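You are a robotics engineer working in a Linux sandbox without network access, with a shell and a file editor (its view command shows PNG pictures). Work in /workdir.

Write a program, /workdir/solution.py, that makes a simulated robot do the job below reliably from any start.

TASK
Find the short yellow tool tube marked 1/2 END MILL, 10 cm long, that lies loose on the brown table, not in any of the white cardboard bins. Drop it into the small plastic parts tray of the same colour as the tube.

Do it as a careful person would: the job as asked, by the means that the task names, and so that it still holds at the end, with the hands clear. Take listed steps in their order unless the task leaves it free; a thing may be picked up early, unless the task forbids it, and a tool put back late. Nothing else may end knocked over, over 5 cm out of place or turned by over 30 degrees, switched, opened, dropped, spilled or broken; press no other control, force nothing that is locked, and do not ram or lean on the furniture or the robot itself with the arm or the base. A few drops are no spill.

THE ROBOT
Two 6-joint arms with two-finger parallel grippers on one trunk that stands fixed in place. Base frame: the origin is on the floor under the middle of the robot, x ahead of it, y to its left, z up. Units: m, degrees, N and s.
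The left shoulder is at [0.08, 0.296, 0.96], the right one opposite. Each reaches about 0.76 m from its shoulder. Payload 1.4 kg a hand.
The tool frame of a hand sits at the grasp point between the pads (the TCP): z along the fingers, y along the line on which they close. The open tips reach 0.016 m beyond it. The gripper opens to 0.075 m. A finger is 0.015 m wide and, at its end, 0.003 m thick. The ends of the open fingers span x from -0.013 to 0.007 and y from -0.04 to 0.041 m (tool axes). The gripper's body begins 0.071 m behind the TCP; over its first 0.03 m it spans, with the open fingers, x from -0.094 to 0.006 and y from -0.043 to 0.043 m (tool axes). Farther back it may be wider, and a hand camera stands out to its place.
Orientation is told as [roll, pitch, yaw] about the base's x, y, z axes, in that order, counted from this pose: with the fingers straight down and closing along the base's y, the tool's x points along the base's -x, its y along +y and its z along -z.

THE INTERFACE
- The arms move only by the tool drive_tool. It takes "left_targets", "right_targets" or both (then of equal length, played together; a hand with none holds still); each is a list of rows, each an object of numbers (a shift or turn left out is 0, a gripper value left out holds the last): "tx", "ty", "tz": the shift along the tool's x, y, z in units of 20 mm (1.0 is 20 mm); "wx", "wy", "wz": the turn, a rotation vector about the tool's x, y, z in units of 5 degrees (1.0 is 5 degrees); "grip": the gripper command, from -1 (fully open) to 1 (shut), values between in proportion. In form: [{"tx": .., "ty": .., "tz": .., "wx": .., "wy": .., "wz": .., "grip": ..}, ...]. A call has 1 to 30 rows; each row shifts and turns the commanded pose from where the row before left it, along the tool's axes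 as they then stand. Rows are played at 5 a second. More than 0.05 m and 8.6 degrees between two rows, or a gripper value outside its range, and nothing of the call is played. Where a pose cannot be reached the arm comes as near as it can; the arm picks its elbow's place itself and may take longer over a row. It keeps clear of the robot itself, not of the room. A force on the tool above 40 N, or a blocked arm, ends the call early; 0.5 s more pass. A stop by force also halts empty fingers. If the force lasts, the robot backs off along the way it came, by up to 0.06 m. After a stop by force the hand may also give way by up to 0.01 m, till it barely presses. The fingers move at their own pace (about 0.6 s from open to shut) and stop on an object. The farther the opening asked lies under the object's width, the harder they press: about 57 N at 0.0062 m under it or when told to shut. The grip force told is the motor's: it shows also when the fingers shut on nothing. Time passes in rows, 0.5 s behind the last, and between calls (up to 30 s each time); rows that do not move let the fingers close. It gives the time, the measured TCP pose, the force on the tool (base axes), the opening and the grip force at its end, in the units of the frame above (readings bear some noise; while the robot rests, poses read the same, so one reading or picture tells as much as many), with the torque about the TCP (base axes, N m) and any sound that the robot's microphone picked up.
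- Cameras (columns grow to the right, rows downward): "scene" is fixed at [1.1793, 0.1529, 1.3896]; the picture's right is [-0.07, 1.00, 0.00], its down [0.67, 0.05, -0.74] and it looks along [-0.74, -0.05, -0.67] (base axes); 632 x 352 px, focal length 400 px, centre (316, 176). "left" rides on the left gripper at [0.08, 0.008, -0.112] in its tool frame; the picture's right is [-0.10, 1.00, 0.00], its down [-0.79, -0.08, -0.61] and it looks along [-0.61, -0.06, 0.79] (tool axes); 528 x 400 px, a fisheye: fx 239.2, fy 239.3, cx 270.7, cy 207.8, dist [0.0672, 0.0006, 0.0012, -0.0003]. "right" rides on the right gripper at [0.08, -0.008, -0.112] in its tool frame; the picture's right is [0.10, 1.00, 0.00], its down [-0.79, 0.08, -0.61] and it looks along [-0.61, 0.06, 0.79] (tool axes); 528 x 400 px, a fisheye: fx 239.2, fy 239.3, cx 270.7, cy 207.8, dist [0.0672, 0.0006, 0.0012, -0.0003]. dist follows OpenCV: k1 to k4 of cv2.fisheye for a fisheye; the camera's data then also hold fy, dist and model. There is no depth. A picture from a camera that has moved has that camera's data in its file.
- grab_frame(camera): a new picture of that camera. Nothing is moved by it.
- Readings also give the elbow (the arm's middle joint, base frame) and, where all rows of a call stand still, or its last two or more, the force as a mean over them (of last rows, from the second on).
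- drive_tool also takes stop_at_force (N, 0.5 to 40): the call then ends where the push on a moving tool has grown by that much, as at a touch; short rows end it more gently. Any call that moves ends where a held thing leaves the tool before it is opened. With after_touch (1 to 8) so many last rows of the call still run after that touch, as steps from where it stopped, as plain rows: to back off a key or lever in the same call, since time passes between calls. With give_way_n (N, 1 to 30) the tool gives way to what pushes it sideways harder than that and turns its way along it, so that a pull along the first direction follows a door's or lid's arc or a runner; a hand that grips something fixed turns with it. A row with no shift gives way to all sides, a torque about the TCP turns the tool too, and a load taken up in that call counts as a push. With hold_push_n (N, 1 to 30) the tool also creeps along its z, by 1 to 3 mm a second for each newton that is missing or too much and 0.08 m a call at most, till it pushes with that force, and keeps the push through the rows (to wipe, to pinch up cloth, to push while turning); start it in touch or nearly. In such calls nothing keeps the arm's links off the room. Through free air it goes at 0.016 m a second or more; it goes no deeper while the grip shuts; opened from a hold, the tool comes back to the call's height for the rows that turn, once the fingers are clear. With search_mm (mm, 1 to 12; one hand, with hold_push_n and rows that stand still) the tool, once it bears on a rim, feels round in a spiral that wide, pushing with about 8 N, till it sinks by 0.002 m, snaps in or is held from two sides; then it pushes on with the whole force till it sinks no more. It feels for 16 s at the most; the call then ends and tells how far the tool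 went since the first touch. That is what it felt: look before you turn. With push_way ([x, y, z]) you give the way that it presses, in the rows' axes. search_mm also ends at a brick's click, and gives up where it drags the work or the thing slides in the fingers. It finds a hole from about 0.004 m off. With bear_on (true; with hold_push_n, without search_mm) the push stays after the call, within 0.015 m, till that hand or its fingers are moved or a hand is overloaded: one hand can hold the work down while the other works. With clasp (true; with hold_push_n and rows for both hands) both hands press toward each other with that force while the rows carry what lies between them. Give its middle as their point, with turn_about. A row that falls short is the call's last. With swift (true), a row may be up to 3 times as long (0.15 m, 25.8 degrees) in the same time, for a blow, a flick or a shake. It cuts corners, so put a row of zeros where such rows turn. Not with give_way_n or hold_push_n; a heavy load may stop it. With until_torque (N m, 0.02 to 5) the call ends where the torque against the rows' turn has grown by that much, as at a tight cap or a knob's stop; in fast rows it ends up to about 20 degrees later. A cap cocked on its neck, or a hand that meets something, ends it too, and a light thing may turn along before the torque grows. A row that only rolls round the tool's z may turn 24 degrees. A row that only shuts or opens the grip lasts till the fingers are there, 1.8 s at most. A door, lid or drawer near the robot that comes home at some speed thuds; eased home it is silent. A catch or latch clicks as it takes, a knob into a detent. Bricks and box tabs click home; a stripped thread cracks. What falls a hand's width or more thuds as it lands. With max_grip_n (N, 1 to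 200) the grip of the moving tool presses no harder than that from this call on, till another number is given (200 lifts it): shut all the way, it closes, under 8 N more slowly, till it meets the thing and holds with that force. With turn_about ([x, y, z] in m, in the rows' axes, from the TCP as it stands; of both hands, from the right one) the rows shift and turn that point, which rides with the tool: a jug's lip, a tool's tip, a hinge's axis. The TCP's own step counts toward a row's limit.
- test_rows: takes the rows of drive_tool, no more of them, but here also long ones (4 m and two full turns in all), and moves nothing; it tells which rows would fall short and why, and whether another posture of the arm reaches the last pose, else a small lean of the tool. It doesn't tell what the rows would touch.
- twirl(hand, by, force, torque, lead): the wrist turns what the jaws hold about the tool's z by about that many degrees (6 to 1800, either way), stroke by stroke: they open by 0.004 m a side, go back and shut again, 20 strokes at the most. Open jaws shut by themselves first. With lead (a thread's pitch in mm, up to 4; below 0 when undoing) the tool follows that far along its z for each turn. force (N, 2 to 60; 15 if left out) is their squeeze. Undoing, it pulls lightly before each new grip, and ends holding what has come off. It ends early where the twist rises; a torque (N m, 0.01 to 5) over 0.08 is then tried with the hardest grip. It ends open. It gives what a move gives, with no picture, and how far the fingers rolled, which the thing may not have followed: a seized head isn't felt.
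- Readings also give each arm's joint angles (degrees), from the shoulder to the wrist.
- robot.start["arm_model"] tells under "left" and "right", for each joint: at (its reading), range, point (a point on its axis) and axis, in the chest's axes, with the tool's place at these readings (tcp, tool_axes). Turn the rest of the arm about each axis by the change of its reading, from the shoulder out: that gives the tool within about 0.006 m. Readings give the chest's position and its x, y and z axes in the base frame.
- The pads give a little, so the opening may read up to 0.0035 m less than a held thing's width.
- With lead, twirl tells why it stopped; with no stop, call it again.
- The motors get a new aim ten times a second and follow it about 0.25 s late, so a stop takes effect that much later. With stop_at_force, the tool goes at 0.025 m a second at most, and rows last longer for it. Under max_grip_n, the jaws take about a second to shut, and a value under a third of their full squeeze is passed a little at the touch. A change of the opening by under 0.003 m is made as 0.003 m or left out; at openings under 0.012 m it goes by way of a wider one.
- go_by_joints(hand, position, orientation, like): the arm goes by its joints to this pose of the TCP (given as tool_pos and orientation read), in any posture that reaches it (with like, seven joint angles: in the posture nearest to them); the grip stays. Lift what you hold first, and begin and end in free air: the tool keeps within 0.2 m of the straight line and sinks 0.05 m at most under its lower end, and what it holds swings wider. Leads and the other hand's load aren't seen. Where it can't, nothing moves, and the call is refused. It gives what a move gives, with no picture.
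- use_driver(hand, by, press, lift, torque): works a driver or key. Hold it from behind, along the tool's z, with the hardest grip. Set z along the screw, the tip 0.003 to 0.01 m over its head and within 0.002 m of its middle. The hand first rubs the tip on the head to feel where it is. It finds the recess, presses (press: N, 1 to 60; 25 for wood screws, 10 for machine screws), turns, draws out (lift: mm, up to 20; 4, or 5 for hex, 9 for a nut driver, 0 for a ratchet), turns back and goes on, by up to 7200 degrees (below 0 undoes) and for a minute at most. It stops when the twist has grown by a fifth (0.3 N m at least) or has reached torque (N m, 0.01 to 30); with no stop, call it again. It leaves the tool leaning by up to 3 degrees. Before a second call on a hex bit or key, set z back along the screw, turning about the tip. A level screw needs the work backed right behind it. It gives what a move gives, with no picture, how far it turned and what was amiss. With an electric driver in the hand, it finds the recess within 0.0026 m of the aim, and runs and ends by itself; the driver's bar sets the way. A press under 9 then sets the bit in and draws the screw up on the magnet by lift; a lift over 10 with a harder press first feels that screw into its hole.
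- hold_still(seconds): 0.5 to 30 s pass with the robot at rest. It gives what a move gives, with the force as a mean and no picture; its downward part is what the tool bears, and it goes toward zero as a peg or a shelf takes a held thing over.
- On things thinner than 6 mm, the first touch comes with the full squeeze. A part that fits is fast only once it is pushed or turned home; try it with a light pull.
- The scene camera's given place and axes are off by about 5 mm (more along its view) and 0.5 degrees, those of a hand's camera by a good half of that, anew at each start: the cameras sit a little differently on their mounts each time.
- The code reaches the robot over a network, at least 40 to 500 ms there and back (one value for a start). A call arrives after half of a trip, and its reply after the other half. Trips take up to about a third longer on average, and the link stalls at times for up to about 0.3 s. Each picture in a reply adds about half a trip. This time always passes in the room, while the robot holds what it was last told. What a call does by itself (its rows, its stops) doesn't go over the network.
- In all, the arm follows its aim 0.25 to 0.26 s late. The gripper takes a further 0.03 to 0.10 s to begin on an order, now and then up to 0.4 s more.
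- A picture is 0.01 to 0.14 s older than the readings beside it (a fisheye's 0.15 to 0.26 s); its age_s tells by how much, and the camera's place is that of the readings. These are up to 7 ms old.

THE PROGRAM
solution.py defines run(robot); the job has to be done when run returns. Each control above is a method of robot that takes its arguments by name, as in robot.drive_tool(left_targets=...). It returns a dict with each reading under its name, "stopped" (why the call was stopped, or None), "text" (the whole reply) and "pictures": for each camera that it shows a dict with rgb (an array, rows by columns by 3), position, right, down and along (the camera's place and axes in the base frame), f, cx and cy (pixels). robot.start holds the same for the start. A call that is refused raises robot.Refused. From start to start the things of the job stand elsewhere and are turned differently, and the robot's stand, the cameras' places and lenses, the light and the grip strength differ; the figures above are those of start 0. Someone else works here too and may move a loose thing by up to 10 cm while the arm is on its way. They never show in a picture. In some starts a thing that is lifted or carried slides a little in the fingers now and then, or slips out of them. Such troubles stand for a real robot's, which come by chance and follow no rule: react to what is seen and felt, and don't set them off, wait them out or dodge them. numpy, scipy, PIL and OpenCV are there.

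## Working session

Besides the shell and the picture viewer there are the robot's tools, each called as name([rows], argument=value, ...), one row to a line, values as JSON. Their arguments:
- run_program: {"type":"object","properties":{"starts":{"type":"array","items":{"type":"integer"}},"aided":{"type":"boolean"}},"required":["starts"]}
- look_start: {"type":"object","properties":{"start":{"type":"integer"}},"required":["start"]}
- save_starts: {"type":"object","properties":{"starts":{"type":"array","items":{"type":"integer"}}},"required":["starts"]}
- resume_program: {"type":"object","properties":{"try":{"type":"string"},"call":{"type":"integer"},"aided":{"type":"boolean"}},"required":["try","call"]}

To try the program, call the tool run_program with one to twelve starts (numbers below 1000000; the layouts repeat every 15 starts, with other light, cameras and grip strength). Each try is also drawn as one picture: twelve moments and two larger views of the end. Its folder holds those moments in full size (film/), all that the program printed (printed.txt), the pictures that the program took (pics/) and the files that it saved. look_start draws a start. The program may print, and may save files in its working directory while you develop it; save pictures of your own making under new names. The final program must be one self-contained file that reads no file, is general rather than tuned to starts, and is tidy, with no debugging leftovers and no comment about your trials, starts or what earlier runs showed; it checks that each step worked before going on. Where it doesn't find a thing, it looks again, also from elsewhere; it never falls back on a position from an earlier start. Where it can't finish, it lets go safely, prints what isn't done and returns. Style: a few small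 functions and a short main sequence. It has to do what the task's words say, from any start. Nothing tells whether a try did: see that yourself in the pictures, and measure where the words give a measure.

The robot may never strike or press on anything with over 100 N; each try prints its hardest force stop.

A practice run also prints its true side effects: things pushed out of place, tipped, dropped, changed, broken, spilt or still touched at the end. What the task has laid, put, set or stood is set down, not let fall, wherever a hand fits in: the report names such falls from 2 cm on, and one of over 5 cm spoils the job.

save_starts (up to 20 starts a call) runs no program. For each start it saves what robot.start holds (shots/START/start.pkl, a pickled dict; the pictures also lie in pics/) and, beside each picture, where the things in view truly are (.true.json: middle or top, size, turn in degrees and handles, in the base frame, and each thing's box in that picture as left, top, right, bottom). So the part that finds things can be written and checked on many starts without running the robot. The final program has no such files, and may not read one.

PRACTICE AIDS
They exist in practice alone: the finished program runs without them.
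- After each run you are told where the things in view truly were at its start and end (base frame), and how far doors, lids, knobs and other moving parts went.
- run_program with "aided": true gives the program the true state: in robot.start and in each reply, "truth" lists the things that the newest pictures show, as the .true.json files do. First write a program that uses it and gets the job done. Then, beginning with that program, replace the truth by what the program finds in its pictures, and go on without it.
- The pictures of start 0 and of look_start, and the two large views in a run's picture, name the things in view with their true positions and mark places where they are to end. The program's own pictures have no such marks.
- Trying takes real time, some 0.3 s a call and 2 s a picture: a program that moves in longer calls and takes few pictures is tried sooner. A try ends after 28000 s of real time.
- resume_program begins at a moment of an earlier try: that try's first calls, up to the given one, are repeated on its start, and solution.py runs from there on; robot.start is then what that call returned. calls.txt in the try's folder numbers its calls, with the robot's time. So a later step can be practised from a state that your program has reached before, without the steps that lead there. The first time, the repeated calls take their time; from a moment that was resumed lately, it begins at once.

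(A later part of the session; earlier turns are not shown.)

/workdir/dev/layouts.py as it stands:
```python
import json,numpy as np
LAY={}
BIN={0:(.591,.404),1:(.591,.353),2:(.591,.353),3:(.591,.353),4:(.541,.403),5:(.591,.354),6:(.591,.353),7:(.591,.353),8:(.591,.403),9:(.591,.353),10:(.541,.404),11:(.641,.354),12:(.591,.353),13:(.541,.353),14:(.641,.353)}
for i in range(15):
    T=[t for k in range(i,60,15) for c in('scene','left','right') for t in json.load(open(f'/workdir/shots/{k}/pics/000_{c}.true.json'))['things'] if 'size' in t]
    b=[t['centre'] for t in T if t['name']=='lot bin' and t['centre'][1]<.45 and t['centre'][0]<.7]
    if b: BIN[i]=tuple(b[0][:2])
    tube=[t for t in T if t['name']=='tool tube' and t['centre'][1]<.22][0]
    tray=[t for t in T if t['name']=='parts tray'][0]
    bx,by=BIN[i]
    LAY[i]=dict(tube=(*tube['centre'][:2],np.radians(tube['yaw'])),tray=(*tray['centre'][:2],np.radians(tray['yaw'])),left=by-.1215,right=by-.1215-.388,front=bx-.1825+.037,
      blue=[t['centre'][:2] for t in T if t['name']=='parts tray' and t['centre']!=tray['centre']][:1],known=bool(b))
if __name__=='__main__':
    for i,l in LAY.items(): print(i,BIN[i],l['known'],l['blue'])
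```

View /tmp/m0.png

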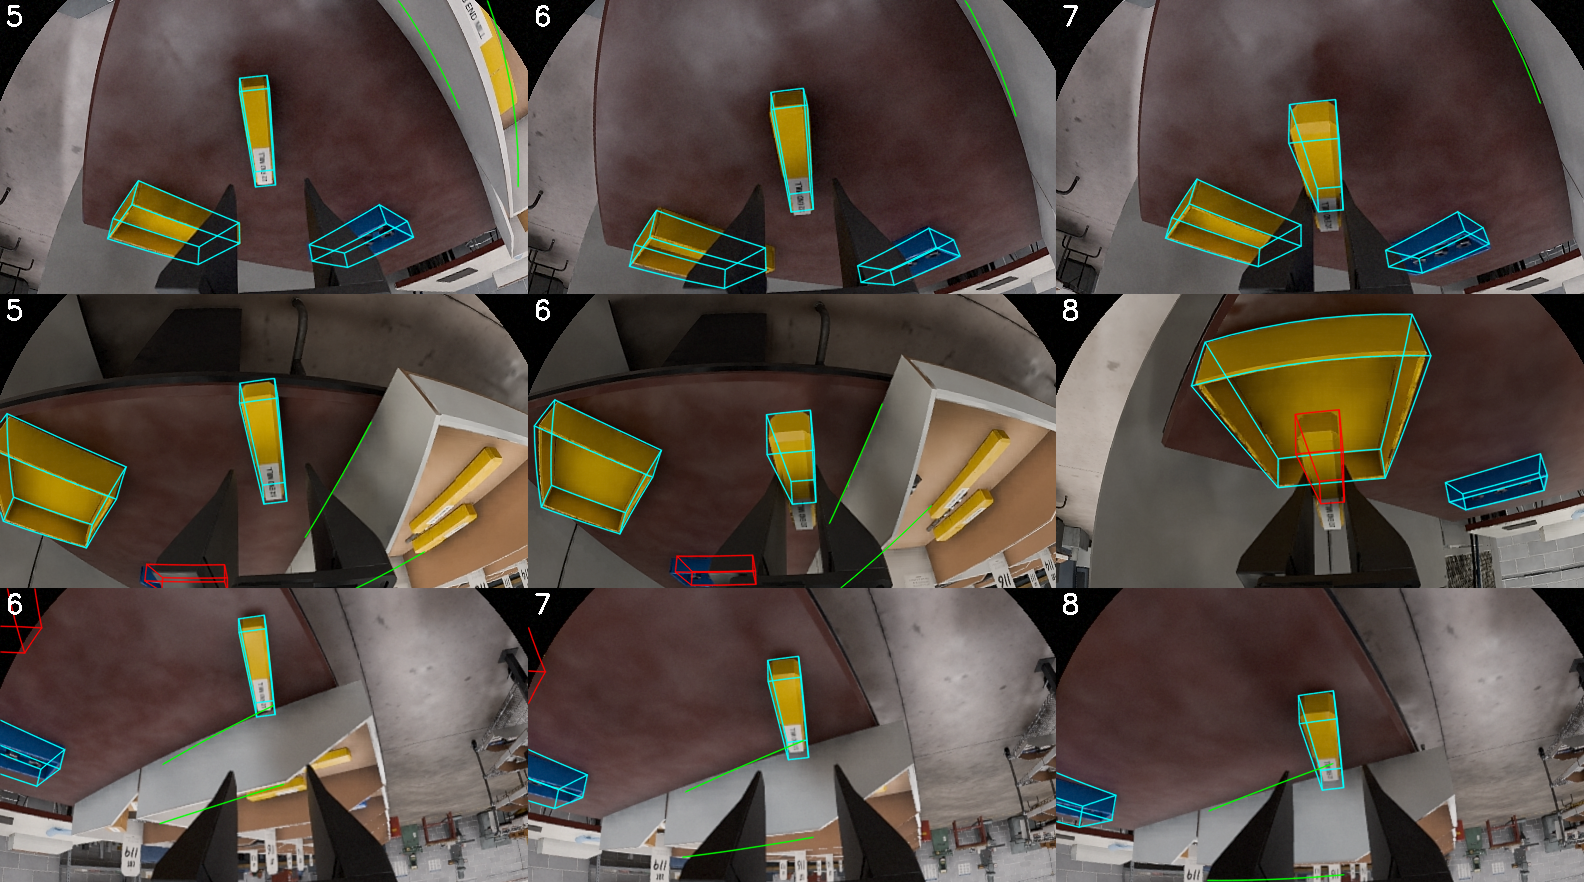

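```bash
cd /workdir && cat -n dev/main.py | sed -n 1,360p
```

```text
     1	"""Put the short yellow tool tube that lies on the table into the yellow parts tray, with the left arm."""
     2	from collections import namedtuple
     3	
     4	import cv2
     5	import numpy as np
     6	from scipy.ndimage import binary_fill_holes
     7	from scipy.spatial.transform import Rotation
     8	
     9	# The things (m). The table's height is nominal: each picture of the hand camera corrects it.
    10	TABLE_Z = 0.74
    11	TUBE = np.array([0.100, 0.019, 0.019])
    12	TRAY, TRAY_WALL = np.array([0.140, 0.100, 0.030]), 0.003
    13	SLACK = np.array([0.001, 0.003, 0.003])  # by how much steps and chamfers make an outline smaller than its box
    14	BIN_HEIGHT = 0.093
    15	AISLE = 0.47  # free width between the bins and the cabinet
    16	
    17	# The left arm and its hand (m).
    18	ARM_BASE = np.array([0.06, 0.30, 0.96])
    19	SHOULDER, UPPER_ARM, FOREARM, FOREARM_BEND, WRIST = 0.02, 0.264, 0.2522, np.radians(13.76), 0.074
    20	WRIST_TO_TCP = np.array([0.044, 0.0, 0.1663])
    21	PINCH = np.array([-0.003, 0.0, 0.008])  # where the tube's axis lies between the pads
    22	FULL_OPENING, RELEASE_OPENING, GRIP_FORCE = 0.075, 0.036, 25
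    23	
    24	# Poses to look from (x, y, z, heading, forward tilt), and heights over a grasp or release to look from.
    25	VIEWPOINTS = [(0.36, 0.14, 0.98, -0.4, 0.6), (0.44, 0.02, 0.96, -0.45, 0.5), (0.52, 0.14, 0.95, -0.4, 0.6)]
    26	RIGHT_HAND_PARK = np.array([0.21, -0.18, 1.0])
    27	HIGH, HOVER, NEAR = 0.12, 0.06, 0.028
    28	GRASP_SPAN = np.array([0.036, 0.87, 0.6, 0.7])
    29	DROP_SPAN = np.array([0.02, 0.025, 0.035, 0.8, 0.7, 1.2])
    30	ERROR_SPAN = np.array([0.12, 0.12, 0.024])
    31	ATTEMPTS = 8
    32	
    33	UP = np.array([0.0, 0.0, 1.0])
    34	DOWN = np.diag([-1.0, 1.0, -1.0])
    35	Pose = namedtuple("Pose", "p R")
    36	
    37	
    38	class Scene:
    39	    """What the pictures have shown so far, and the error (two tilts, height) of the hand's readings."""
    40	
    41	    def __init__(self):
    42	        self.bins = self.tube = self.tray = self.blue_tray = self.held = None
    43	        self.error = np.zeros(3)
    44	
    45	
    46	class Setback(Exception):
    47	    """A step didn't work; the job goes on from a new look at the table."""
    48	
    49	
    50	# Geometry. All of it works on whole batches of poses as well.
    51	
    52	def turn(axes, *angles):
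    53	    """Rotation matrix for turns (radians) about the named, co-moving axes."""
    54	    total = np.eye(3)
    55	    for axis, angle in zip(axes, angles):
    56	        i, j = {"x": (1, 2), "y": (2, 0), "z": (0, 1)}[axis]
    57	        step = np.tile(np.eye(3), np.shape(angle) + (1, 1))
    58	        step[..., i, i] = step[..., j, j] = np.cos(angle)
    59	        step[..., j, i], step[..., i, j] = np.sin(angle), -np.sin(angle)
    60	        total = total @ step
    61	    return total
    62	
    63	
    64	def apply(R, v):
    65	    return (R @ np.asarray(v)[..., None])[..., 0]
    66	
    67	
    68	def compose(a, b):
    69	    return Pose(a.p + apply(a.R, b.p), a.R @ b.R)
    70	
    71	
    72	def invert(a):
    73	    back = np.swapaxes(a.R, -1, -2)
    74	    return Pose(-apply(back, a.p), back)
    75	
    76	
    77	def place(pose, points):
    78	    return pose.p[..., None, :] + points @ np.swapaxes(pose.R, -1, -2)
    79	
    80	
    81	def raised(pose, height):
    82	    return Pose(pose.p + height * UP, pose.R)
    83	
    84	
    85	def displaced(pose, error):
    86	    """The pose tilted about x and y, and raised, by the three parts of an error."""
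    87	    return Pose(pose.p + error * UP, Rotation.from_rotvec(error * (1 - UP)).as_matrix() @ pose.R)
    88	
    89	
    90	def corners(size):
    91	    return np.array([[x, y, z] for x in (-.5, .5) for y in (-.5, .5) for z in (-.5, .5)]) * size
    92	
    93	
    94	def box_distance(gaps):
    95	    """Signed distance to a box from the gaps along its axes."""
    96	    return np.linalg.norm(np.maximum(gaps, 0), axis=-1) + np.minimum(gaps.max(-1), 0)
    97	
    98	
    99	def beyond_wall(points, tray):
   100	    """How far points lie outside the middle of a tray's wall, seen from above."""
   101	    return box_distance(abs((points - tray.p) @ tray.R[:, :2]) - (TRAY[:2] - TRAY_WALL) / 2)
   102	
   103	
   104	def lying(v, size):
   105	    """Pose of a box that lies on the table at v = (x, y, yaw)."""
   106	    return Pose(v * (1 - UP) + (TABLE_Z + size[2] / 2) * UP, turn("z", v[..., 2]))
   107	
   108	
   109	def resting(v, tray):
   110	    """Pose of the tube at rest at v = (x, y, yaw): on the table, on the tray's floor or across its rim."""
   111	    flat, along = lying(v, TUBE), np.linspace(-0.045, 0.045, 16)
   112	    beyond = beyond_wall(place(flat, along[:, None] * [1, 0, 0]), tray)
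   113	    under = np.where(abs(beyond) < 0.0035, TRAY[2], np.where(beyond < 0, TRAY_WALL, 0))
   114	    back, front = np.mgrid[:8, 8:16].reshape(2, -1)
   115	    slopes = (under[..., front] - under[..., back]) / (along[front] - along[back])
   116	    heights = under[..., back] - slopes * along[back]
   117	    slope = np.take_along_axis(slopes, heights.argmax(-1)[..., None], -1)[..., 0]
   118	    return Pose(flat.p + heights.max(-1)[..., None] * UP, turn("zy", v[..., 2], -np.arctan(slope)))
   119	
   120	
   121	def search(cost, centre, span):
   122	    """The least cost within centre +- span and the values that give it, by repeated random sampling."""
   123	    rng, low, high = np.random.default_rng(0), centre - span, centre + span
   124	    v = np.vstack([centre, rng.uniform(low, high, (1000, len(span)))])
   125	    for _ in range(20):
   126	        costs = cost(v)
   127	        best = v[np.argsort(costs)[:30]]
   128	        v = np.vstack([best[0], rng.multivariate_normal(best[:10].mean(0), 1.8 * np.cov(best.T), 200).clip(low, high)])
   129	    return costs.min(), best[0]
   130	
   131	
   132	def cheapest(results):
   133	    return min(results, key=lambda result: result[0])
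   134	
   135	
   136	# The arm's reach.
   137	
   138	def arm_state(tool):
   139	    """Heading, wrist pivot (out and up from the shoulder) and the three wrist angles that give a tool pose."""
   140	    w = tool.p - apply(tool.R, WRIST_TO_TCP) - ARM_BASE
   141	    heading = np.arctan2(w[..., 1], w[..., 0])
   142	    m = turn("z", -heading) @ tool.R @ DOWN
   143	    pitch = np.arctan2(m[..., 0, 2], m[..., 2, 2])
   144	    side = -np.arcsin(np.clip(m[..., 1, 2], -1, 1))
   145	    roll = np.arctan2(m[..., 1, 0], m[..., 1, 1])
   146	    out = np.hypot(w[..., 0], w[..., 1]) - SHOULDER + WRIST * np.sin(pitch)
   147	    return np.stack([heading, out, w[..., 2] + WRIST * np.cos(pitch), pitch, side, roll], -1)
   148	
   149	
   150	def arm_pose(state):
   151	    heading, out, up, pitch, side, roll = np.moveaxis(state, -1, 0)
   152	    R = turn("zyxz", heading, pitch, side, roll) @ DOWN
   153	    out = out + SHOULDER - WRIST * np.sin(pitch)
   154	    w = np.stack([out * np.cos(heading), out * np.sin(heading), up - WRIST * np.cos(pitch)], -1)
   155	    return Pose(ARM_BASE + w + apply(R, WRIST_TO_TCP), R)
   156	
   157	
   158	def reach_margins(tool):
   159	    """What a pose leaves of the arm's length (m) and of the wrist joints' travel (degrees)."""
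   160	    _, out, up, pitch, side, roll = np.moveaxis(arm_state(tool), -1, 0)
   161	    span = np.hypot(out, up)
   162	    sag = np.arccos(np.clip((span ** 2 + FOREARM ** 2 - UPPER_ARM ** 2) / (2 * span * FOREARM), -1, 1))
   163	    bend = np.pi / 2 + pitch + np.arctan2(up, out) - sag - FOREARM_BEND
   164	    travel = np.minimum(88 - np.degrees(np.maximum(abs(bend), abs(side))), 118 - np.degrees(abs(roll)))
   165	    return UPPER_ARM + FOREARM - span, travel
   166	
   167	
   168	def line(a, b, step):
   169	    """Poses along the straight way from a to b, with the wrist turning evenly, kept within the arm's length."""
   170	    start, end = arm_state(a), arm_state(b)
   171	    count = max(np.linalg.norm(b.p - a.p) / step, np.degrees(abs(end - start)[[0, 3, 4, 5]].sum()) / 7, 1)
   172	    t = np.linspace(0, 1, int(np.ceil(count)) + 1)[1:, None]
   173	    state = arm_state(Pose(a.p + t * (b.p - a.p), arm_pose(start + t * (end - start)).R))
   174	    state[:, 1:3] *= np.minimum(1, (UPPER_ARM + FOREARM - 0.0015) / np.hypot(state[:, 1:2], state[:, 2:3]))
   175	    return arm_pose(state)
   176	
   177	
   178	# Choosing how to grasp and where to let go.
   179	
   180	def hand_balls(opening):
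   181	    """Balls (x, y, z, radius) in the tool frame that cover fingers, gripper body, camera and wrist."""
   182	    w = opening / 2
   183	    half = [(-0.003, w + 0.0015, 0.013, 0.003), (-0.004, w + 0.004, -0.006, 0.006),
   184	            (-0.002, w + 0.008, -0.028, 0.008), (-0.028, w + 0.008, -0.035, 0.008)]
   185	    half += [(x, w + 0.021, -0.066, 0.009) for x in (-0.002, -0.03, -0.058, -0.086)]
   186	    half += [(x, 0.033, -0.085, 0.012) for x in (-0.004, -0.044, -0.084)]
   187	    balls = [(x, side * y, z, r) for x, y, z, r in half for side in (1, -1)]
   188	    balls += [(0.084, 0.008, -0.117, 0.017), (0.05, 0.005, -0.12, 0.008), (0.015, 0.002, -0.122, 0.008)]
   189	    return np.array(balls + [(-0.044, 0, z, 0.033) for z in (-0.12, -0.16, -0.2, -0.24)])
   190	
   191	
   192	def distance(points, scene):
   193	    """How far points are from the bins, the cabinet and the trays' walls."""
   194	    y, z = points[..., 1], points[..., 2] - TABLE_Z
   195	    gap = np.minimum(box_distance(np.stack([scene.bins - y, z - BIN_HEIGHT], -1)), y - scene.bins + AISLE)
   196	    for tray in filter(None, (scene.tray, scene.blue_tray)):
   197	        aside = abs(beyond_wall(points, tray)) - TRAY_WALL / 2
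   198	        gap = np.minimum(gap, box_distance(np.stack([aside, z - TRAY[2]], -1)))
   199	    return gap
   200	
   201	
   202	def clearance(tool, opening, scene):
   203	    """The hand's least gap to its surroundings; the fingers may come down to the table."""
   204	    balls = hand_balls(opening)
   205	    points = place(tool, balls[:, :3])
   206	    above = points[..., 2] - TABLE_Z + np.where(balls[:, 2] > -0.03, 0.02, 0)
   207	    return (np.minimum(distance(points, scene), above) - balls[:, 3]).min(-1)
   208	
   209	
   210	def shortfall(value, wanted, unit):
   211	    return (np.maximum(wanted - value, 0) / unit) ** 2
   212	
   213	
   214	def pose_cost(tool, opening, scene):
   215	    length, travel = reach_margins(displaced(tool, scene.error))
   216	    gap = clearance(tool, opening, scene)
   217	    return (shortfall(length, 0.02, 0.015) + shortfall(length, 0.005, 0.001) + shortfall(travel, 8, 3)
   218	            + shortfall(gap, 0.025, 0.012) + shortfall(gap, 0.012, 0.003))
   219	
   220	
   221	def backed_off(tool, height):
   222	    """The pose that high over the tool's and, past the last stretch, a little back along the fingers."""
   223	    back = UP - 0.5 * tool.R[..., 2]
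   224	    return Pose(tool.p + NEAR * UP + (height - NEAR) * back / back[..., 2:], tool.R)
   225	
   226	
   227	def grasp_opening(v):
   228	    return 0.044 + 0.035 * abs(np.sin(np.median(v[..., 3])))
   229	
   230	
   231	def grasp_option(v, scene):
   232	    """Cost, tool pose and the tube's pose in the hand for a grasp v = (offset, pitch, lean, yaw) on the tube."""
   233	    offset, pitch, lean, yaw = np.moveaxis(v, -1, 0)
   234	    skew = np.arctan(np.tan(yaw))
   235	    pinch = np.stack([offset, 0 * offset, 0.009 * abs(np.sin(lean))], -1)
   236	    slanted, square = turn("zxy", skew, lean, pitch) @ DOWN, turn("y", pitch) @ DOWN
   237	    tube = Pose(scene.tube.p, scene.tube.R @ turn("z", yaw - skew))
   238	    tool = compose(tube, Pose(pinch - apply(slanted, PINCH), slanted))
   239	    cost = ((offset / 0.022) ** 2 + ((pitch + 0.15) / 0.5) ** 2 + (lean / 0.2) ** 2 + (skew / 0.14) ** 2
   240	            + pose_cost(tool, grasp_opening(v), scene)
   241	            + 0.3 * pose_cost(backed_off(tool, HOVER), grasp_opening(v), scene))
   242	    return cost, tool, invert(Pose(pinch - apply(square, PINCH), square))
   243	
   244	
   245	def drop_option(v, scene, held=None):
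   246	    """Cost and tool pose for letting go with the tube at v = (x, y, height, yaw, pitch, roll) in the tray."""
   247	    x, y, height, yaw, pitch, roll = np.moveaxis(v, -1, 0)
   248	    fall = abs(height + DROP_SPAN[2]) + 0.006
   249	    z = fall + TRAY_WALL + (TUBE[2] + TUBE[0] * abs(np.sin(pitch)) - TRAY[2]) / 2
   250	    inside = Pose(np.stack([x, y, z], -1), turn("zyx", yaw, pitch, roll))
   251	    tool = compose(compose(scene.tray, inside), invert(held or scene.held))
   252	    footprint = place(Pose(inside.p, turn("z", yaw)), corners(TUBE))[..., :2]
   253	    spare = (TRAY[:2] / 2 - TRAY_WALL - abs(footprint)).min((-1, -2))
   254	    cost = ((fall / 0.022) ** 2 + (pitch / 0.35) ** 2 + (roll / 0.5) ** 2 + (y / 0.015) ** 2
   255	            + (np.sin(yaw) / 0.55) ** 2 + shortfall(spare, 0.017, 0.005) + pose_cost(tool, RELEASE_OPENING, scene))
   256	    return cost, tool
   257	
   258	
   259	def either_way(span):
   260	    """Centres of search for both ways round: the yaw is the fourth value."""
   261	    return [np.eye(len(span))[3] * yaw for yaw in (0, np.pi)]
   262	
   263	
   264	def plan_grasp(scene):
   265	    """The grasp that suits both the tube's place and a release in the tray."""
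   266	    def cost(v):
   267	        grasp, _, held = grasp_option(v[:, :4], scene)
   268	        return grasp + drop_option(v[:, 4:], scene, held)[0]
   269	    return cheapest(search(cost, np.r_[a, b], np.r_[GRASP_SPAN, DROP_SPAN])
   270	                    for a in either_way(GRASP_SPAN) for b in either_way(DROP_SPAN))[1][:4]
   271	
   272	
   273	def plan_drop(scene):
   274	    return cheapest(search(lambda v: drop_option(v, scene)[0], centre, DROP_SPAN)
   275	                    for centre in either_way(DROP_SPAN))[1]
   276	
   277	
   278	def adjust(option, plan, span, scene):
   279	    """The plan, changed no more than the newest picture calls for."""
   280	    return search(lambda v: option(v, scene)[0] + 200 * (((v - plan) / span) ** 2).sum(-1), plan, span / 3)[1]
   281	
   282	
   283	def at_least(tool, height):
   284	    """The pose, raised if its fingertips are less than this high over the table."""
   285	    return raised(tool, max(TABLE_Z + 0.017 + height - tool.p[2], 0))
   286	
   287	
   288	def carry_height(start, end, scene):
   289	    """The lowest height at which the hand and the tube in it get clear from one pose to the other."""
   290	    for height in np.arange(HOVER, HIGH, 0.02):
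   291	        way = line(at_least(start, height), backed_off(end, height), 0.01)
   292	        tube = place(compose(way, scene.held), corners(TUBE))
   293	        if min(clearance(way, TUBE[1], scene).min(), distance(tube, scene).min()) > 0.02:
   294	            return height
   295	    return HIGH
   296	
   297	
   298	def view_into_tray(scene):
   299	    """A pose from which the hand camera looks steeply into the tray."""
   300	    def pose(v):
   301	        R = turn("zy", v[..., 0], -v[..., 1]) @ DOWN
   302	        return Pose(scene.tray.p - apply(R, [0.08, 0, -0.112] + v[..., 2:] * [-0.25, 0, 0.97]), R)
   303	
   304	    def cost(v):
   305	        return (v[:, 1] / 0.3) ** 2 + ((v[:, 2] - 0.24) / 0.05) ** 2 + pose_cost(pose(v), FULL_OPENING, scene)
   306	    return pose(search(cost, np.array([-0.5, 0.4, 0.32]), np.array([1.0, 0.4, 0.08]))[1])
   307	
   308	
   309	# Seeing.
   310	
   311	def grow(image, by):
   312	    return cv2.dilate(image.astype(np.float32), np.ones((2 * by + 1,) * 2, np.uint8)).astype(image.dtype)
   313	
   314	
   315	def pixel_rays(picture):
   316	    v, u = np.indices(picture["rgb"].shape[:2])
   317	    x, y = (u - picture["cx"]) / picture["f"], (v - picture["cy"]) / picture.get("fy", picture["f"])
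   318	    radius = np.hypot(x, y) + 1e-9
   319	    angle = np.arctan(radius)
   320	    if picture.get("model") == "fisheye":
   321	        for _ in range(6):
   322	            angle = radius / np.polyval(np.r_[picture["dist"][::-1], 1], angle ** 2)
   323	    local = np.stack([x / radius * np.sin(angle), y / radius * np.sin(angle), np.cos(angle)], -1)
   324	    return local @ np.array([picture["right"], picture["down"], picture["along"]])
   325	
   326	
   327	class View:
   328	    """One picture: colour masks, and a ray for each pixel in the frame of what carries the camera."""
   329	
   330	    def __init__(self, picture, carrier, error):
   331	        self.carrier, self.error, self.focal = carrier, error, picture["f"]
   332	        self.origin, self.rays = (picture["position"] - carrier.p) @ carrier.R, pixel_rays(picture) @ carrier.R
   333	        red, self.green, blue = cv2.split(cv2.GaussianBlur(picture["rgb"].astype(np.float32), (0, 0), 0.6))
   334	        gold = 1.6 * self.green - blue - 0.6 * red
   335	        self.hue = cv2.GaussianBlur(gold / (red + 10), (0, 0), 0.8)
   336	        self.yellow = (gold > 0.12 * red + 7) & (gold > 0.4 * grow(gold, 1))
   337	        self.blue = blue - red > 0.3 * blue + 10
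   338	        self.free = self.rays @ (picture["along"] @ carrier.R) > np.cos(np.radians(55))
   339	
   340	    def hide_fingers(self, opening):
   341	        face = self.origin + self.rays * (0.003 - self.origin[0]) / np.minimum(self.rays[..., :1], -1e-3)
   342	        y, z = abs(face[..., 1]) - opening / 2, face[..., 2]
   343	        self.free &= (z > 0.021) | (z > -0.055) & ((y < -0.006) | (y > 0.015 - 0.42 * z))
   344	
   345	    def local(self, box, change=0.0):
   346	        """A pose on the table as the carrier sees it, with the carrier's error changed by so much."""
   347	        return compose(invert(displaced(self.carrier, -self.error - change)), box)
   348	
   349	    def on_plane(self, height):
   350	        """Where the rays meet the plane at this height over the table, and the area that each pixel has there."""
   351	        true = displaced(self.carrier, -self.error)
   352	        origin, rays = true.p + true.R @ self.origin, self.rays @ true.R.T
   353	        slope = np.maximum(-rays[..., 2], 1e-3)
   354	        depth = (origin[2] - TABLE_Z - height) / slope
   355	        return origin + depth[..., None] * rays, (depth / self.focal) ** 2 / slope
   356	
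   357	    def miss(self, rays, box, size):
   358	        """By how many pixels rays pass outside a box's outline (negative: inside)."""
   359	        origin = apply(np.swapaxes(box.R, -1, -2), self.origin - box.p)[..., None, :]
   360	        way, gaps = rays @ box.R, []
```

```bash
cd /workdir && cat -n dev/main.py | sed -n 360,720p
```

```text
   360	        way, gaps = rays @ box.R, []
   361	        for i, j in (0, 1), (1, 2), (2, 0):
   362	            a, b = way[..., i], way[..., j]
   363	            gap = abs(origin[..., i] * b - origin[..., j] * a) - (size[i] * abs(b) + size[j] * abs(a)) / 2
   364	            gaps.append(gap / np.sqrt(a * a + b * b + 1e-9))
   365	        return np.max(gaps, 0) * self.focal / np.maximum(-np.einsum("...i,...i", origin, way), 0.01)
   366	
   367	    def covered(self, box, size, margin=0.0):
   368	        return self.miss(self.rays, box, size) < margin
   369	
   370	    def sample(self, mask, count):
   371	        return np.random.default_rng(0).permutation(self.rays[mask])[:count]
   372	
   373	    def background(self, blob, labelled):
   374	        """What can't be part of the blob's thing: other colours, save a white label."""
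   375	        around = grow(blob, 7) & ~grow(blob, 3)
   376	        table_green, table_hue = (np.percentile(image[around], 25) for image in (self.green, self.hue))
   377	        bright = self.green > (table_green + np.percentile(self.green[blob], 75)) / 2
   378	        shaded = (self.hue > table_hue + 0.06) & (self.green > 1.3 * table_green) & ~self.yellow
   379	        label = labelled & (bright | grow(~grow(~shaded, 2), 2))
   380	        return self.free & grow(~grow(binary_fill_holes(blob) | label | self.yellow, 1), 1)
   381	
   382	    def fit(self, blob, background, size, model, starts, stiffness=0.2):
   383	        """Values for which the box at model(values) holds the blob and no background; None if there are none."""
   384	        near = background & grow(blob, int(1.5 * np.sqrt(blob.sum())))
   385	        inner = self.sample(blob & grow(~binary_fill_holes(blob), 1), 120)
   386	        outer = np.vstack([self.sample(near & grow(~background & self.free, 1), 180), self.sample(near & grow(~background, 12), 120)])
   387	
   388	        def cost(v, centre, span):
   389	            box = model(v)
   390	            wrong = np.concatenate([self.miss(inner, box, size), -self.miss(outer, box, size - SLACK)], -1)
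   391	            return np.log1p(np.maximum(wrong + 0.3, 0) ** 2).sum(-1) / 120 + stiffness * (((v - centre) / span) ** 2).sum(-1)
   392	        v = cheapest(search(lambda v: cost(v, *start), *start) for start in starts)[1]
   393	        inside = self.covered(model(v), size, 1.5)
   394	        core = self.covered(model(v), size - SLACK) & self.free
   395	        self.stats = inside[blob].mean(), background[core].mean() if core.any() else 1, blob[core].mean() if core.any() else 0
   396	        return v if core.any() and inside[blob].mean() > 0.85 and background[core].mean() < 0.12 else None
   397	
   398	
   399	def find_bins(view, before):
   400	    """The y at which the brown table ends and the row of bins begins; as before where the picture doesn't tell."""
   401	    foot, top = view.on_plane(0)[0], view.on_plane(BIN_HEIGHT)[0]
   402	    x, y = np.moveaxis(np.where(foot[..., 1:2] > top[..., 1:2], foot, top), -1, 0)[:2]
   403	    strip = view.free & ~view.yellow & ~view.blue & (x > 0.5) & (x < 0.7)
   404	    ys = np.arange(0.05, 0.45, 0.002) if before is None else before + np.arange(-0.05, 0.05, 0.002)
   405	    rows = [view.hue[strip & (abs(y - at) < 0.002)] for at in ys]
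   406	    if min(map(len, rows)) < 5:
   407	        return before
   408	    hue = np.clip([np.median(row) for row in rows], -0.15, 0.05)
   409	    edge = np.cumsum(hue - hue.mean())[:-1].argmin() + 1
   410	    view.step = hue[edge:].mean() - hue[:edge].mean()
   411	    return ys[edge] if hue[edge:].mean() - hue[:edge].mean() > 0.06 else before
   412	
   413	
   414	def blobs(view, mask, bins, least):
   415	    """The mask's patches on the open table with at least this area (m2), as (middle, pixels), largest first."""
   416	    points, area = view.on_plane(0.015)
   417	    top = view.on_plane(BIN_HEIGHT)[0]
   418	    mask = mask & view.free & (abs(points[..., 0] - 0.65) < 0.35) & (abs(points[..., 1]) < 0.35)
   419	    if bins:
   420	        mask &= np.maximum(points[..., 1], top[..., 1]) < bins + 0.015
   421	    count, labels = cv2.connectedComponents(grow(mask, 2).astype(np.uint8))
   422	    patches = sorted((mask & (labels == label) for label in range(1, count)), key=lambda blob: -area[blob].sum())
   423	    return [(np.average(points[blob], 0, area[blob]), blob) for blob in patches[:3] if area[blob].sum() > least]
   424	
   425	
   426	def locate(view, patches, size, pose_at, before, error_span):
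   427	    """Pose of the box that explains one of the patches, tried first where it was before; corrects the view's error."""
   428	    def model(v):
   429	        return view.local(pose_at(v[..., :3]), v[..., 3:])
   430	    for middle, blob in patches:
   431	        background = view.background(blob, labelled=size is TUBE)
   432	        tries = [[(np.r_[middle[:2], yaw, 0, 0, 0], np.r_[0.06, 0.06, 0.9, error_span]) for yaw in (-1, 0, 1)]]
   433	        if before:
   434	            yaw = np.arctan2(before.R[1, 0], before.R[0, 0])
   435	            tries.insert(0, [(np.r_[before.p[:2], yaw, 0, 0, 0], np.r_[0.045, 0.045, 0.2, error_span])])
   436	        for starts in tries:
   437	            v = view.fit(blob, background, size, model, starts)
   438	            if v is not None:
   439	                view.error = view.error + v[3:]
   440	                return pose_at(v[:3])
   441	    return None
   442	
   443	
   444	def find_tray(view, mask, bins, before, error_span):
   445	    return locate(view, blobs(view, mask, bins, 0.006), TRAY, lambda v: lying(v, TRAY), before, error_span)
   446	
   447	
   448	def find_tube(view, scene, error_span):
   449	    """The yellow thing of the tube's size that lies on the open table or sticks out of the tray."""
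   450	    view.free &= ~view.covered(view.local(scene.tray), TRAY + 0.004, 2)
   451	    patches = blobs(view, view.yellow, scene.bins, 0.0003)
   452	    return locate(view, patches, TUBE, lambda v: resting(v, scene.tray), scene.tube, error_span)
   453	
   454	
   455	def find_held(view, scene):
   456	    """The tube's pose between the fingers, where it can have slid and swivelled; None with the tray behind it."""
   457	    def model(v):
   458	        swivel = turn("y", v[..., 3])
   459	        return compose(Pose(PINCH + v[..., :3] - apply(swivel, PINCH), swivel), scene.held)
   460	    blob = view.yellow & view.free & view.covered(scene.held, TUBE + [0.07, 0.01, 0.04])
   461	    if blob.sum() < 200 or (blob & view.covered(view.local(scene.tray), TRAY + 0.04)).any():
   462	        return None
   463	    starts = [(np.zeros(4), np.array([0.035, 0.006, 0.025, 0.7]))]
   464	    v = view.fit(blob, view.background(blob, labelled=True), TUBE, model, starts, stiffness=1.0)
   465	    return None if v is None else model(v)
   466	
   467	
   468	def floor_is_covered(view, tray):
   469	    """Whether something shows against the smooth floor of the tray."""
   470	    size = np.r_[TRAY[:2] - 0.024, 0.001]
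   471	    floor, mouth = (view.covered(view.local(raised(tray, side * TRAY[2] / 2)), size) for side in (-1, 1))
   472	    light = np.log(cv2.GaussianBlur(view.green, (0, 0), 1.0) + 10)
   473	    slope = np.hypot(*np.gradient(light))[floor & mouth & view.free]
   474	    view.texture = np.percentile(slope, [50, 90, 97, 99]) if len(slope) else None
   475	    return len(slope) > 500 and np.percentile(slope, 97) > 0.02
   476	
   477	
   478	def look(hand, scene, camera="left"):
   479	    """Bring the scene up to date from a new picture; gives the names of the things that it showed."""
   480	    picture = hand.robot.grab_frame(camera=camera)["pictures"][camera]
   481	    if camera == "scene":
   482	        view, span = View(picture, Pose(picture["position"], np.eye(3)), np.zeros(3)), ERROR_SPAN / 5
   483	    else:
   484	        view, span = View(picture, hand.read, scene.error), ERROR_SPAN
   485	        view.hide_fingers(hand.width)
   486	    found = {}
   487	    if scene.held:
   488	        found["held"] = find_held(view, scene)
   489	        view.free &= ~view.covered(found["held"] or scene.held, TUBE + [0.03, 0.008, 0.016])
   490	    found["tray"] = find_tray(view, view.yellow, scene.bins, scene.tray, span)
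   491	    scene.tray = found["tray"] or scene.tray
   492	    scene.bins = find_bins(view, scene.bins)
   493	    found["blue_tray"] = find_tray(view, view.blue, scene.bins, scene.blue_tray, span / 50)
   494	    if scene.tray and scene.bins and not scene.held:
   495	        found["content"] = found["tray"] and floor_is_covered(view, scene.tray)
   496	        found["tube"] = find_tube(view, scene, span * [0.05, 0.05, 0.25 if found["tray"] else 0.6])
   497	    if camera != "scene":
   498	        scene.error = view.error
   499	    found = {name: thing for name, thing in found.items() if thing}
   500	    vars(scene).update(found)
   501	    return found
   502	
   503	
   504	# Moving.
   505	
   506	def read_pose(reading, side):
   507	    R = Rotation.from_euler("xyz", reading[side + "_orientation"], degrees=True).as_matrix()
   508	    return Pose(np.array(reading[side + "_tool_pos"]), R @ DOWN)
   509	
   510	
   511	def rows_along(start, way):
   512	    poses = [start] + [Pose(p, R) for p, R in zip(*way)]
   513	    steps = [compose(invert(a), b) for a, b in zip(poses, poses[1:])]
   514	    values = [np.r_[step.p / 0.02, Rotation.from_matrix(step.R).as_rotvec(degrees=True) / 5] for step in steps]
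   515	    return [dict(zip(("tx", "ty", "tz", "wx", "wy", "wz"), row.tolist())) for row in values]
   516	
   517	
   518	class Hand:
   519	    """The left hand. Targets are true poses; `aim` is the commanded pose, which the soft joints trail."""
   520	
   521	    def __init__(self, robot, scene):
   522	        self.robot, self.scene = robot, scene
   523	        self.aim = self.read = read_pose(robot.start, "left")
   524	        self.width = robot.start["left_grip_width"]
   525	
   526	    @property
   527	    def pose(self):
   528	        return displaced(self.read, -self.scene.error)
   529	
   530	    @property
   531	    def holds_tube(self):
   532	        return self.scene.held is not None and abs(self.width - TUBE[1]) < 0.006
   533	
   534	    def play(self, rows, **options):
   535	        reading = self.robot.drive_tool(left_targets=rows, **options)
   536	        self.read, self.width = read_pose(reading, "left"), reading["left_grip_width"]
   537	        if reading["stopped"] or "out of reach" in reading["text"]:
   538	            self.aim = self.read
   539	        if reading["stopped"]:
   540	            raise Setback(f"the arm stopped: {reading['stopped']}")
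   541	
   542	    def drive(self, aim, step):
   543	        while aim is not None:
   544	            way = line(self.aim, aim, step)
   545	            rows = rows_along(self.aim, way)[:29]
   546	            self.aim = Pose(way.p[len(rows) - 1], way.R[len(rows) - 1])
   547	            self.play(rows + [{}])
   548	            aim = aim if len(rows) < len(way.p) else None
   549	
   550	    def move(self, target, step=0.02):
   551	        self.drive(displaced(target, self.scene.error), step)
   552	
   553	    def settle(self, target, tries=3):
   554	        """Shift the aim by what the tool lacks, till it is there; gives how far off it still is."""
   555	        target = displaced(target, self.scene.error)
   556	        for _ in range(tries):
   557	            self.drive(Pose(self.aim.p + target.p - self.read.p, target.R @ self.read.R.T @ self.aim.R), 0.008)
   558	            if np.linalg.norm(target.p - self.read.p) < 0.004:
   559	                break
   560	        return np.linalg.norm(target.p - self.read.p)
   561	
   562	    def rise(self, height):
   563	        if at_least(self.pose, height).p[2] > self.pose.p[2] + 0.005:
   564	            self.move(at_least(self.pose, height + 0.008), 0.012)
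   565	
   566	    def open(self, width):
   567	        self.scene.held = None
   568	        self.play([{"grip": 1 - 2 * width / FULL_OPENING}, {}])
   569	
   570	    def close(self):
   571	        self.play([{"grip": 1.0}, {}, {}], max_grip_n=GRIP_FORCE)
   572	
   573	
   574	def park_right_hand(robot):
   575	    start = read_pose(robot.start, "right")
   576	    way = Pose(np.linspace(start.p, RIGHT_HAND_PARK, 7)[1:], [start.R] * 6)
   577	    robot.drive_tool(right_targets=rows_along(start, way))
   578	
   579	
   580	# The job.
   581	
   582	def viewpoint(x, y, z, heading, tilt):
   583	    return Pose(np.array([x, y, z]), turn("zy", heading, -tilt) @ DOWN)
   584	
   585	
   586	def tube_is_in_tray(hand, scene):
   587	    """Look round till the tube shows: True if it is in the tray, False if it still lies outside."""
   588	    for place_to_look in VIEWPOINTS:
   589	        hand.move(viewpoint(*place_to_look), 0.03)
   590	        if "tube" in look(hand, scene) or "tube" in look(hand, scene, "scene"):
   591	            return False
   592	        if scene.tray and scene.bins:
   593	            hand.move(view_into_tray(scene))
   594	            found = look(hand, scene)
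   595	            hand.rise(HIGH)
   596	            if "tube" in found or "content" in found:
   597	                return "tube" not in found
   598	    raise Setback("the tube or the yellow tray is nowhere to be seen")
   599	
   600	
   601	def close_in(hand, scene, name, make_plan, option, span):
   602	    """Come down over the named thing in steps, looking each time; start over if it has been moved."""
   603	    for _ in range(4):
   604	        plan = make_plan(scene)
   605	        target = option(plan, scene)[1]
   606	        height = carry_height(hand.pose, target, scene) if scene.held else HIGH
   607	        hand.rise(height)
   608	        if not scene.held:
   609	            hand.open(grasp_opening(plan))
   610	        hand.move(backed_off(target, height))
   611	        for lower in [h for h in (HOVER, NEAR) if h < height] + [None]:
   612	            before = getattr(scene, name)
   613	            if name not in look(hand, scene):
   614	                raise Setback(f"the {name} is out of sight")
   615	            if np.linalg.norm(place(getattr(scene, name), corners(TUBE)) - place(before, corners(TUBE)), axis=1).max() > 0.03:
   616	                break
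   617	            plan = adjust(option, plan, span, scene)
   618	            if lower is None:
   619	                return plan
   620	            hand.settle(backed_off(option(plan, scene)[1], lower), tries=2)
   621	    raise Setback(f"the {name} keeps shifting")
   622	
   623	
   624	def pick(hand, scene):
   625	    _, grasp, held = grasp_option(close_in(hand, scene, "tube", plan_grasp, grasp_option, GRASP_SPAN), scene)
   626	    hand.settle(raised(grasp, NEAR))
   627	    if hand.settle(raised(grasp, -0.002), tries=2) > 0.015:
   628	        raise Setback("the fingers didn't get down to the tube")
   629	    hand.close()
   630	    scene.held = held
   631	    if not hand.holds_tube:
   632	        raise Setback("the fingers missed the tube")
   633	    hand.rise(HOVER)
   634	    look(hand, scene)
   635	    return grasp
   636	
   637	
   638	def deliver(hand, scene):
   639	    release = drop_option(close_in(hand, scene, "tray", plan_drop, drop_option, DROP_SPAN), scene)[1]
   640	    hand.settle(raised(release, NEAR))
   641	    if hand.settle(release, tries=2) > 0.02:
   642	        raise Setback("the tube didn't get down into the tray")
   643	    hand.open(RELEASE_OPENING)
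   644	
   645	
   646	def withdraw(hand, scene, spot):
   647	    """Set the tube back on its spot if it is still held, and lift the empty hand clear."""
   648	    try:
   649	        if hand.holds_tube and spot:
   650	            hand.rise(HOVER)
   651	            hand.move(backed_off(spot, carry_height(hand.pose, spot, scene)))
   652	            hand.settle(raised(spot, 0.004), tries=1)
   653	    finally:
   654	        hand.open(max(hand.width, RELEASE_OPENING))
   655	        hand.rise(HIGH)
   656	
   657	
   658	def run(robot):
   659	    scene = Scene()
   660	    hand = Hand(robot, scene)
   661	    park_right_hand(robot)
   662	    for _ in range(ATTEMPTS):
   663	        spot = None
   664	        try:
   665	            if tube_is_in_tray(hand, scene):
   666	                print("Done: the tube lies in the yellow tray.")
   667	                return
   668	            spot = pick(hand, scene)
   669	            deliver(hand, scene)
   670	        except (Setback, robot.Refused) as setback:
   671	            print(f"Setback: {setback}")
   672	        withdraw(hand, scene, spot)
   673	    print("Not done: the tube is not in the yellow tray.")
```

```bash
cd /workdir && cat dev/wrap.py dev/show.py dev/replay.py; ls runs
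```

```text
# ---------------- development wrapper ----------------
import pickle, copy, traceback, time
LOG = []
_run, _look, _View, _play = run, look, View, Hand.play
LAST = {}
class View(_View):
    def __init__(self, picture, *a, **k):
        super().__init__(picture, *a, **k); LAST['view'] = self
class Proxy:
    def __init__(self, robot): self.r = robot; self.start = robot.start; self.Refused = robot.Refused
    def grab_frame(self, **k):
        r = self.r.grab_frame(**k); LAST['frame'] = r; return r
    def drive_tool(self, **k):
        r = self.r.drive_tool(**k); LAST['drive'] = r
        LOG.append(dict(kind='drive', n=len(k.get('left_targets', [])), reading={a: b for a, b in r.items() if a != 'pictures'}))
        if r['stopped'] or 'out of reach' in r['text']: print('CUT', r['stopped'], [l[:150] for l in r['text'].split('\n') if 'reach' in l])
        return r
def look(hand, scene, camera="left"):
    before = copy.copy(scene)
    found = _look(hand, scene, camera)
    import sys
    LOG.append(dict(kind='look', by=sys._getframe(1).f_code.co_name, camera=camera, picture=LAST['frame']['pictures'][camera], truth=LAST['frame'].get('truth'),
                    read=tuple(hand.read), aim=tuple(hand.aim), width=hand.width, found=list(found), texture=getattr(LAST['view'], 'texture', None),
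                    before={k: tuple(v) if isinstance(v, Pose) else v for k, v in vars(before).items()},
                    after={k: tuple(v) if isinstance(v, Pose) else v for k, v in vars(scene).items()}))
    return found
def run(robot):
    try:
        _run(Proxy(robot))
    except Exception:
        traceback.print_exc(); print(traceback.format_exc())
    pickle.dump(LOG, open('log.pkl', 'wb'))
    print('clock', LAST['drive']['clock'], 'looks', sum(e['kind'] == 'look' for e in LOG))
import sys,pickle,glob;sys.path.insert(0,'/workdir/dev')
from main import *
import cam
from layouts import LAY
np.set_printoptions(precision=0,suppress=True,linewidth=220)
def tr(e):
    T=e['truth'] or []
    tube=[t for t in T if t['name']=='tool tube' and t['centre'][1]<.25 and t['size'][0]==.1][:1]
    trays=sorted([t for t in T if t['name']=='parts tray'],key=lambda t:t['centre'][0])
    return (tube or [None])[0],trays
def err(Q,t):
    if Q is None or t is None: return '-'
    Q=Pose(*Q);return '(%d %d %d|%d)'%(*np.round((Q.p-t['centre'])*1000),round((np.degrees(np.arctan2(Q.R[1,0],Q.R[0,0]))-t['yaw']+90)%180-90))
def table(d,drives=False):
    L=pickle.load(open(f'/workdir/runs/{d}/log.pkl','rb'));wall=LAY[int(d.split('start')[1])%15]['left'];k=0
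    for e in L:
        if e['kind']=='drive':
            r=e['reading']
            if drives: print('     drive',e['n'],r['clock'],np.array(r['left_tool_pos'])*1000,np.array(r['left_orientation']),'F',np.array(r['left_force']),r['left_grip_width'],r['stopped'] or '')
            continue
        a=e['after'];tube,trays=tr(e);f=e['found']
        tray=min(trays,key=lambda t:np.linalg.norm(a['tray'][0]-t['centre'])) if trays and a['tray'] else None
        s='%2d %-6s %-5s z%3d w%2d err%s wall %s'%(k,e['by'][:6],e['camera'],(e['read'][0][2]-.74)*1000,e['width']*1000,np.r_[np.degrees(a['error'][:2]),a['error'][2]*1000],a['bins'] and round((a['bins']-wall)*1000));k+=1
        if 'tray' in f: s+=' tray'+err(a['tray'],tray)
        if 'tube' in f: s+=' tube'+err(a['tube'],tube)
        if a['held']:
            t=displaced(Pose(*e['read']),-a['error']);h=compose(t,Pose(*a['held']))
            s+=(' HELD' if 'held' in f else ' held')+err(h,tube)+'tilt %d/%s'%(abs(np.degrees(np.arcsin(h.R[2,0]))),tube and tube['tilt'])
        s+=' blue'*('blue_tray' in f)+' CONTENT'*('content' in f)
        if e['texture'] is not None and e['by'].startswith('tube'): s+=' tex%s'%(e['texture']*1000)
        print(s)
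def sheet(d,idx=None,out='/tmp/m0.png',cols=4,S=.75):
    L=[e for e in pickle.load(open(f'/workdir/runs/{d}/log.pkl','rb')) if e['kind']=='look'];ims=[]
    for k,e in enumerate(L):
        if idx and k not in idx: continue
        a=e['after'];pic=e['picture'];im=np.ascontiguousarray((255*(pic['rgb']/255)**.8).astype(np.uint8));read=Pose(*e['read'])
        M=compose(read,invert(displaced(read,-a['error']))) if e['camera']!='scene' else Pose(np.zeros(3),np.eye(3))
        for n,size in('tube',TUBE),('tray',TRAY),('blue_tray',TRAY),('held',TUBE):
            if a[n] and not(n=='tube' and a['held']) and not (n=='held' and e['camera']=='scene'):
                b=compose(read if n=='held' else M,Pose(*a[n]))
                cam.draw(im,pic,cam.boxedges(-size/2,size/2),1,(0,255,255) if n in e['found'] else (255,0,0),b.R,b.p)
        if a['bins']: cam.draw(im,pic,[(np.array([.5,a['bins'],z]),np.array([.7,a['bins'],z])) for z in(.74,.833)],1,(0,255,0),M.R,M.p)
        im=cv2.resize(im,(528,294),interpolation=cv2.INTER_AREA) if e['camera']=='scene' else im[:294]
        ims.append(cv2.putText(im.copy(),str(k),(5,25),0,.9,(255,255,255),2))
    while len(ims)%cols: ims.append(0*ims[0])
    cv2.imwrite(out,cv2.resize(np.vstack([np.hstack(ims[i:i+cols]) for i in range(0,len(ims),cols)]),None,fx=S,fy=S,interpolation=cv2.INTER_AREA)[...,::-1])
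if __name__=='__main__':
    args=sys.argv[1:]
    if args[0]=='s': idx=list(map(int,args[2:]));sheet(args[1],idx,cols=3 if 0<len(idx)<=6 else 4,S=1 if 0<len(idx)<=6 else .75)
    else:
        for p in args[1:]:
            for d in sorted(glob.glob(f'/workdir/runs/{p}')): print('==',d.split('/')[-1]);table(d.split('/')[-1],args[0]=='d')
import sys,pickle,glob,time;sys.path.insert(0,'/workdir/dev')
import main
from main import *
class R:
    def __init__(s,e): s.e=e
    def grab_frame(s,camera): return {'pictures':{camera:s.e['picture']}}
class H:
    def __init__(s,e): s.robot=R(e);s.read=Pose(*e['read']);s.width=e['width']
def state(d):
    s=Scene()
    for k,v in d.items(): setattr(s,k,Pose(*v) if isinstance(v,tuple) else v)
    return s
def looks(d): return [e for e in pickle.load(open(f'/workdir/runs/{d}/log.pkl','rb')) if e['kind']=='look']
def runs(p): return [d.split('/')[-1] for d in sorted(glob.glob(f'/workdir/runs/{p}'))]
def view_of(e,which='after'):
    if e['camera']=='scene': return View(e['picture'],Pose(e['picture']['position'],np.eye(3)),np.zeros(3))
    v=View(e['picture'],Pose(*e['read']),e[which]['error']);v.hide_fingers(e['width']);return v
002_start1
005_start9
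006_start0
006_start1
006_start2
006_start3
006_start8
006_start9
007_start10
007_start11
007_start12
007_start13
007_start14
007_start4
007_start5
007_start6
007_start7
007_start8
008_start15
008_start16
009_start17
009_start18
009_start19
009_start20
009_start21
009_start22
009_start23
009_start24
009_start25
009_start26
009_start27
009_start28
```

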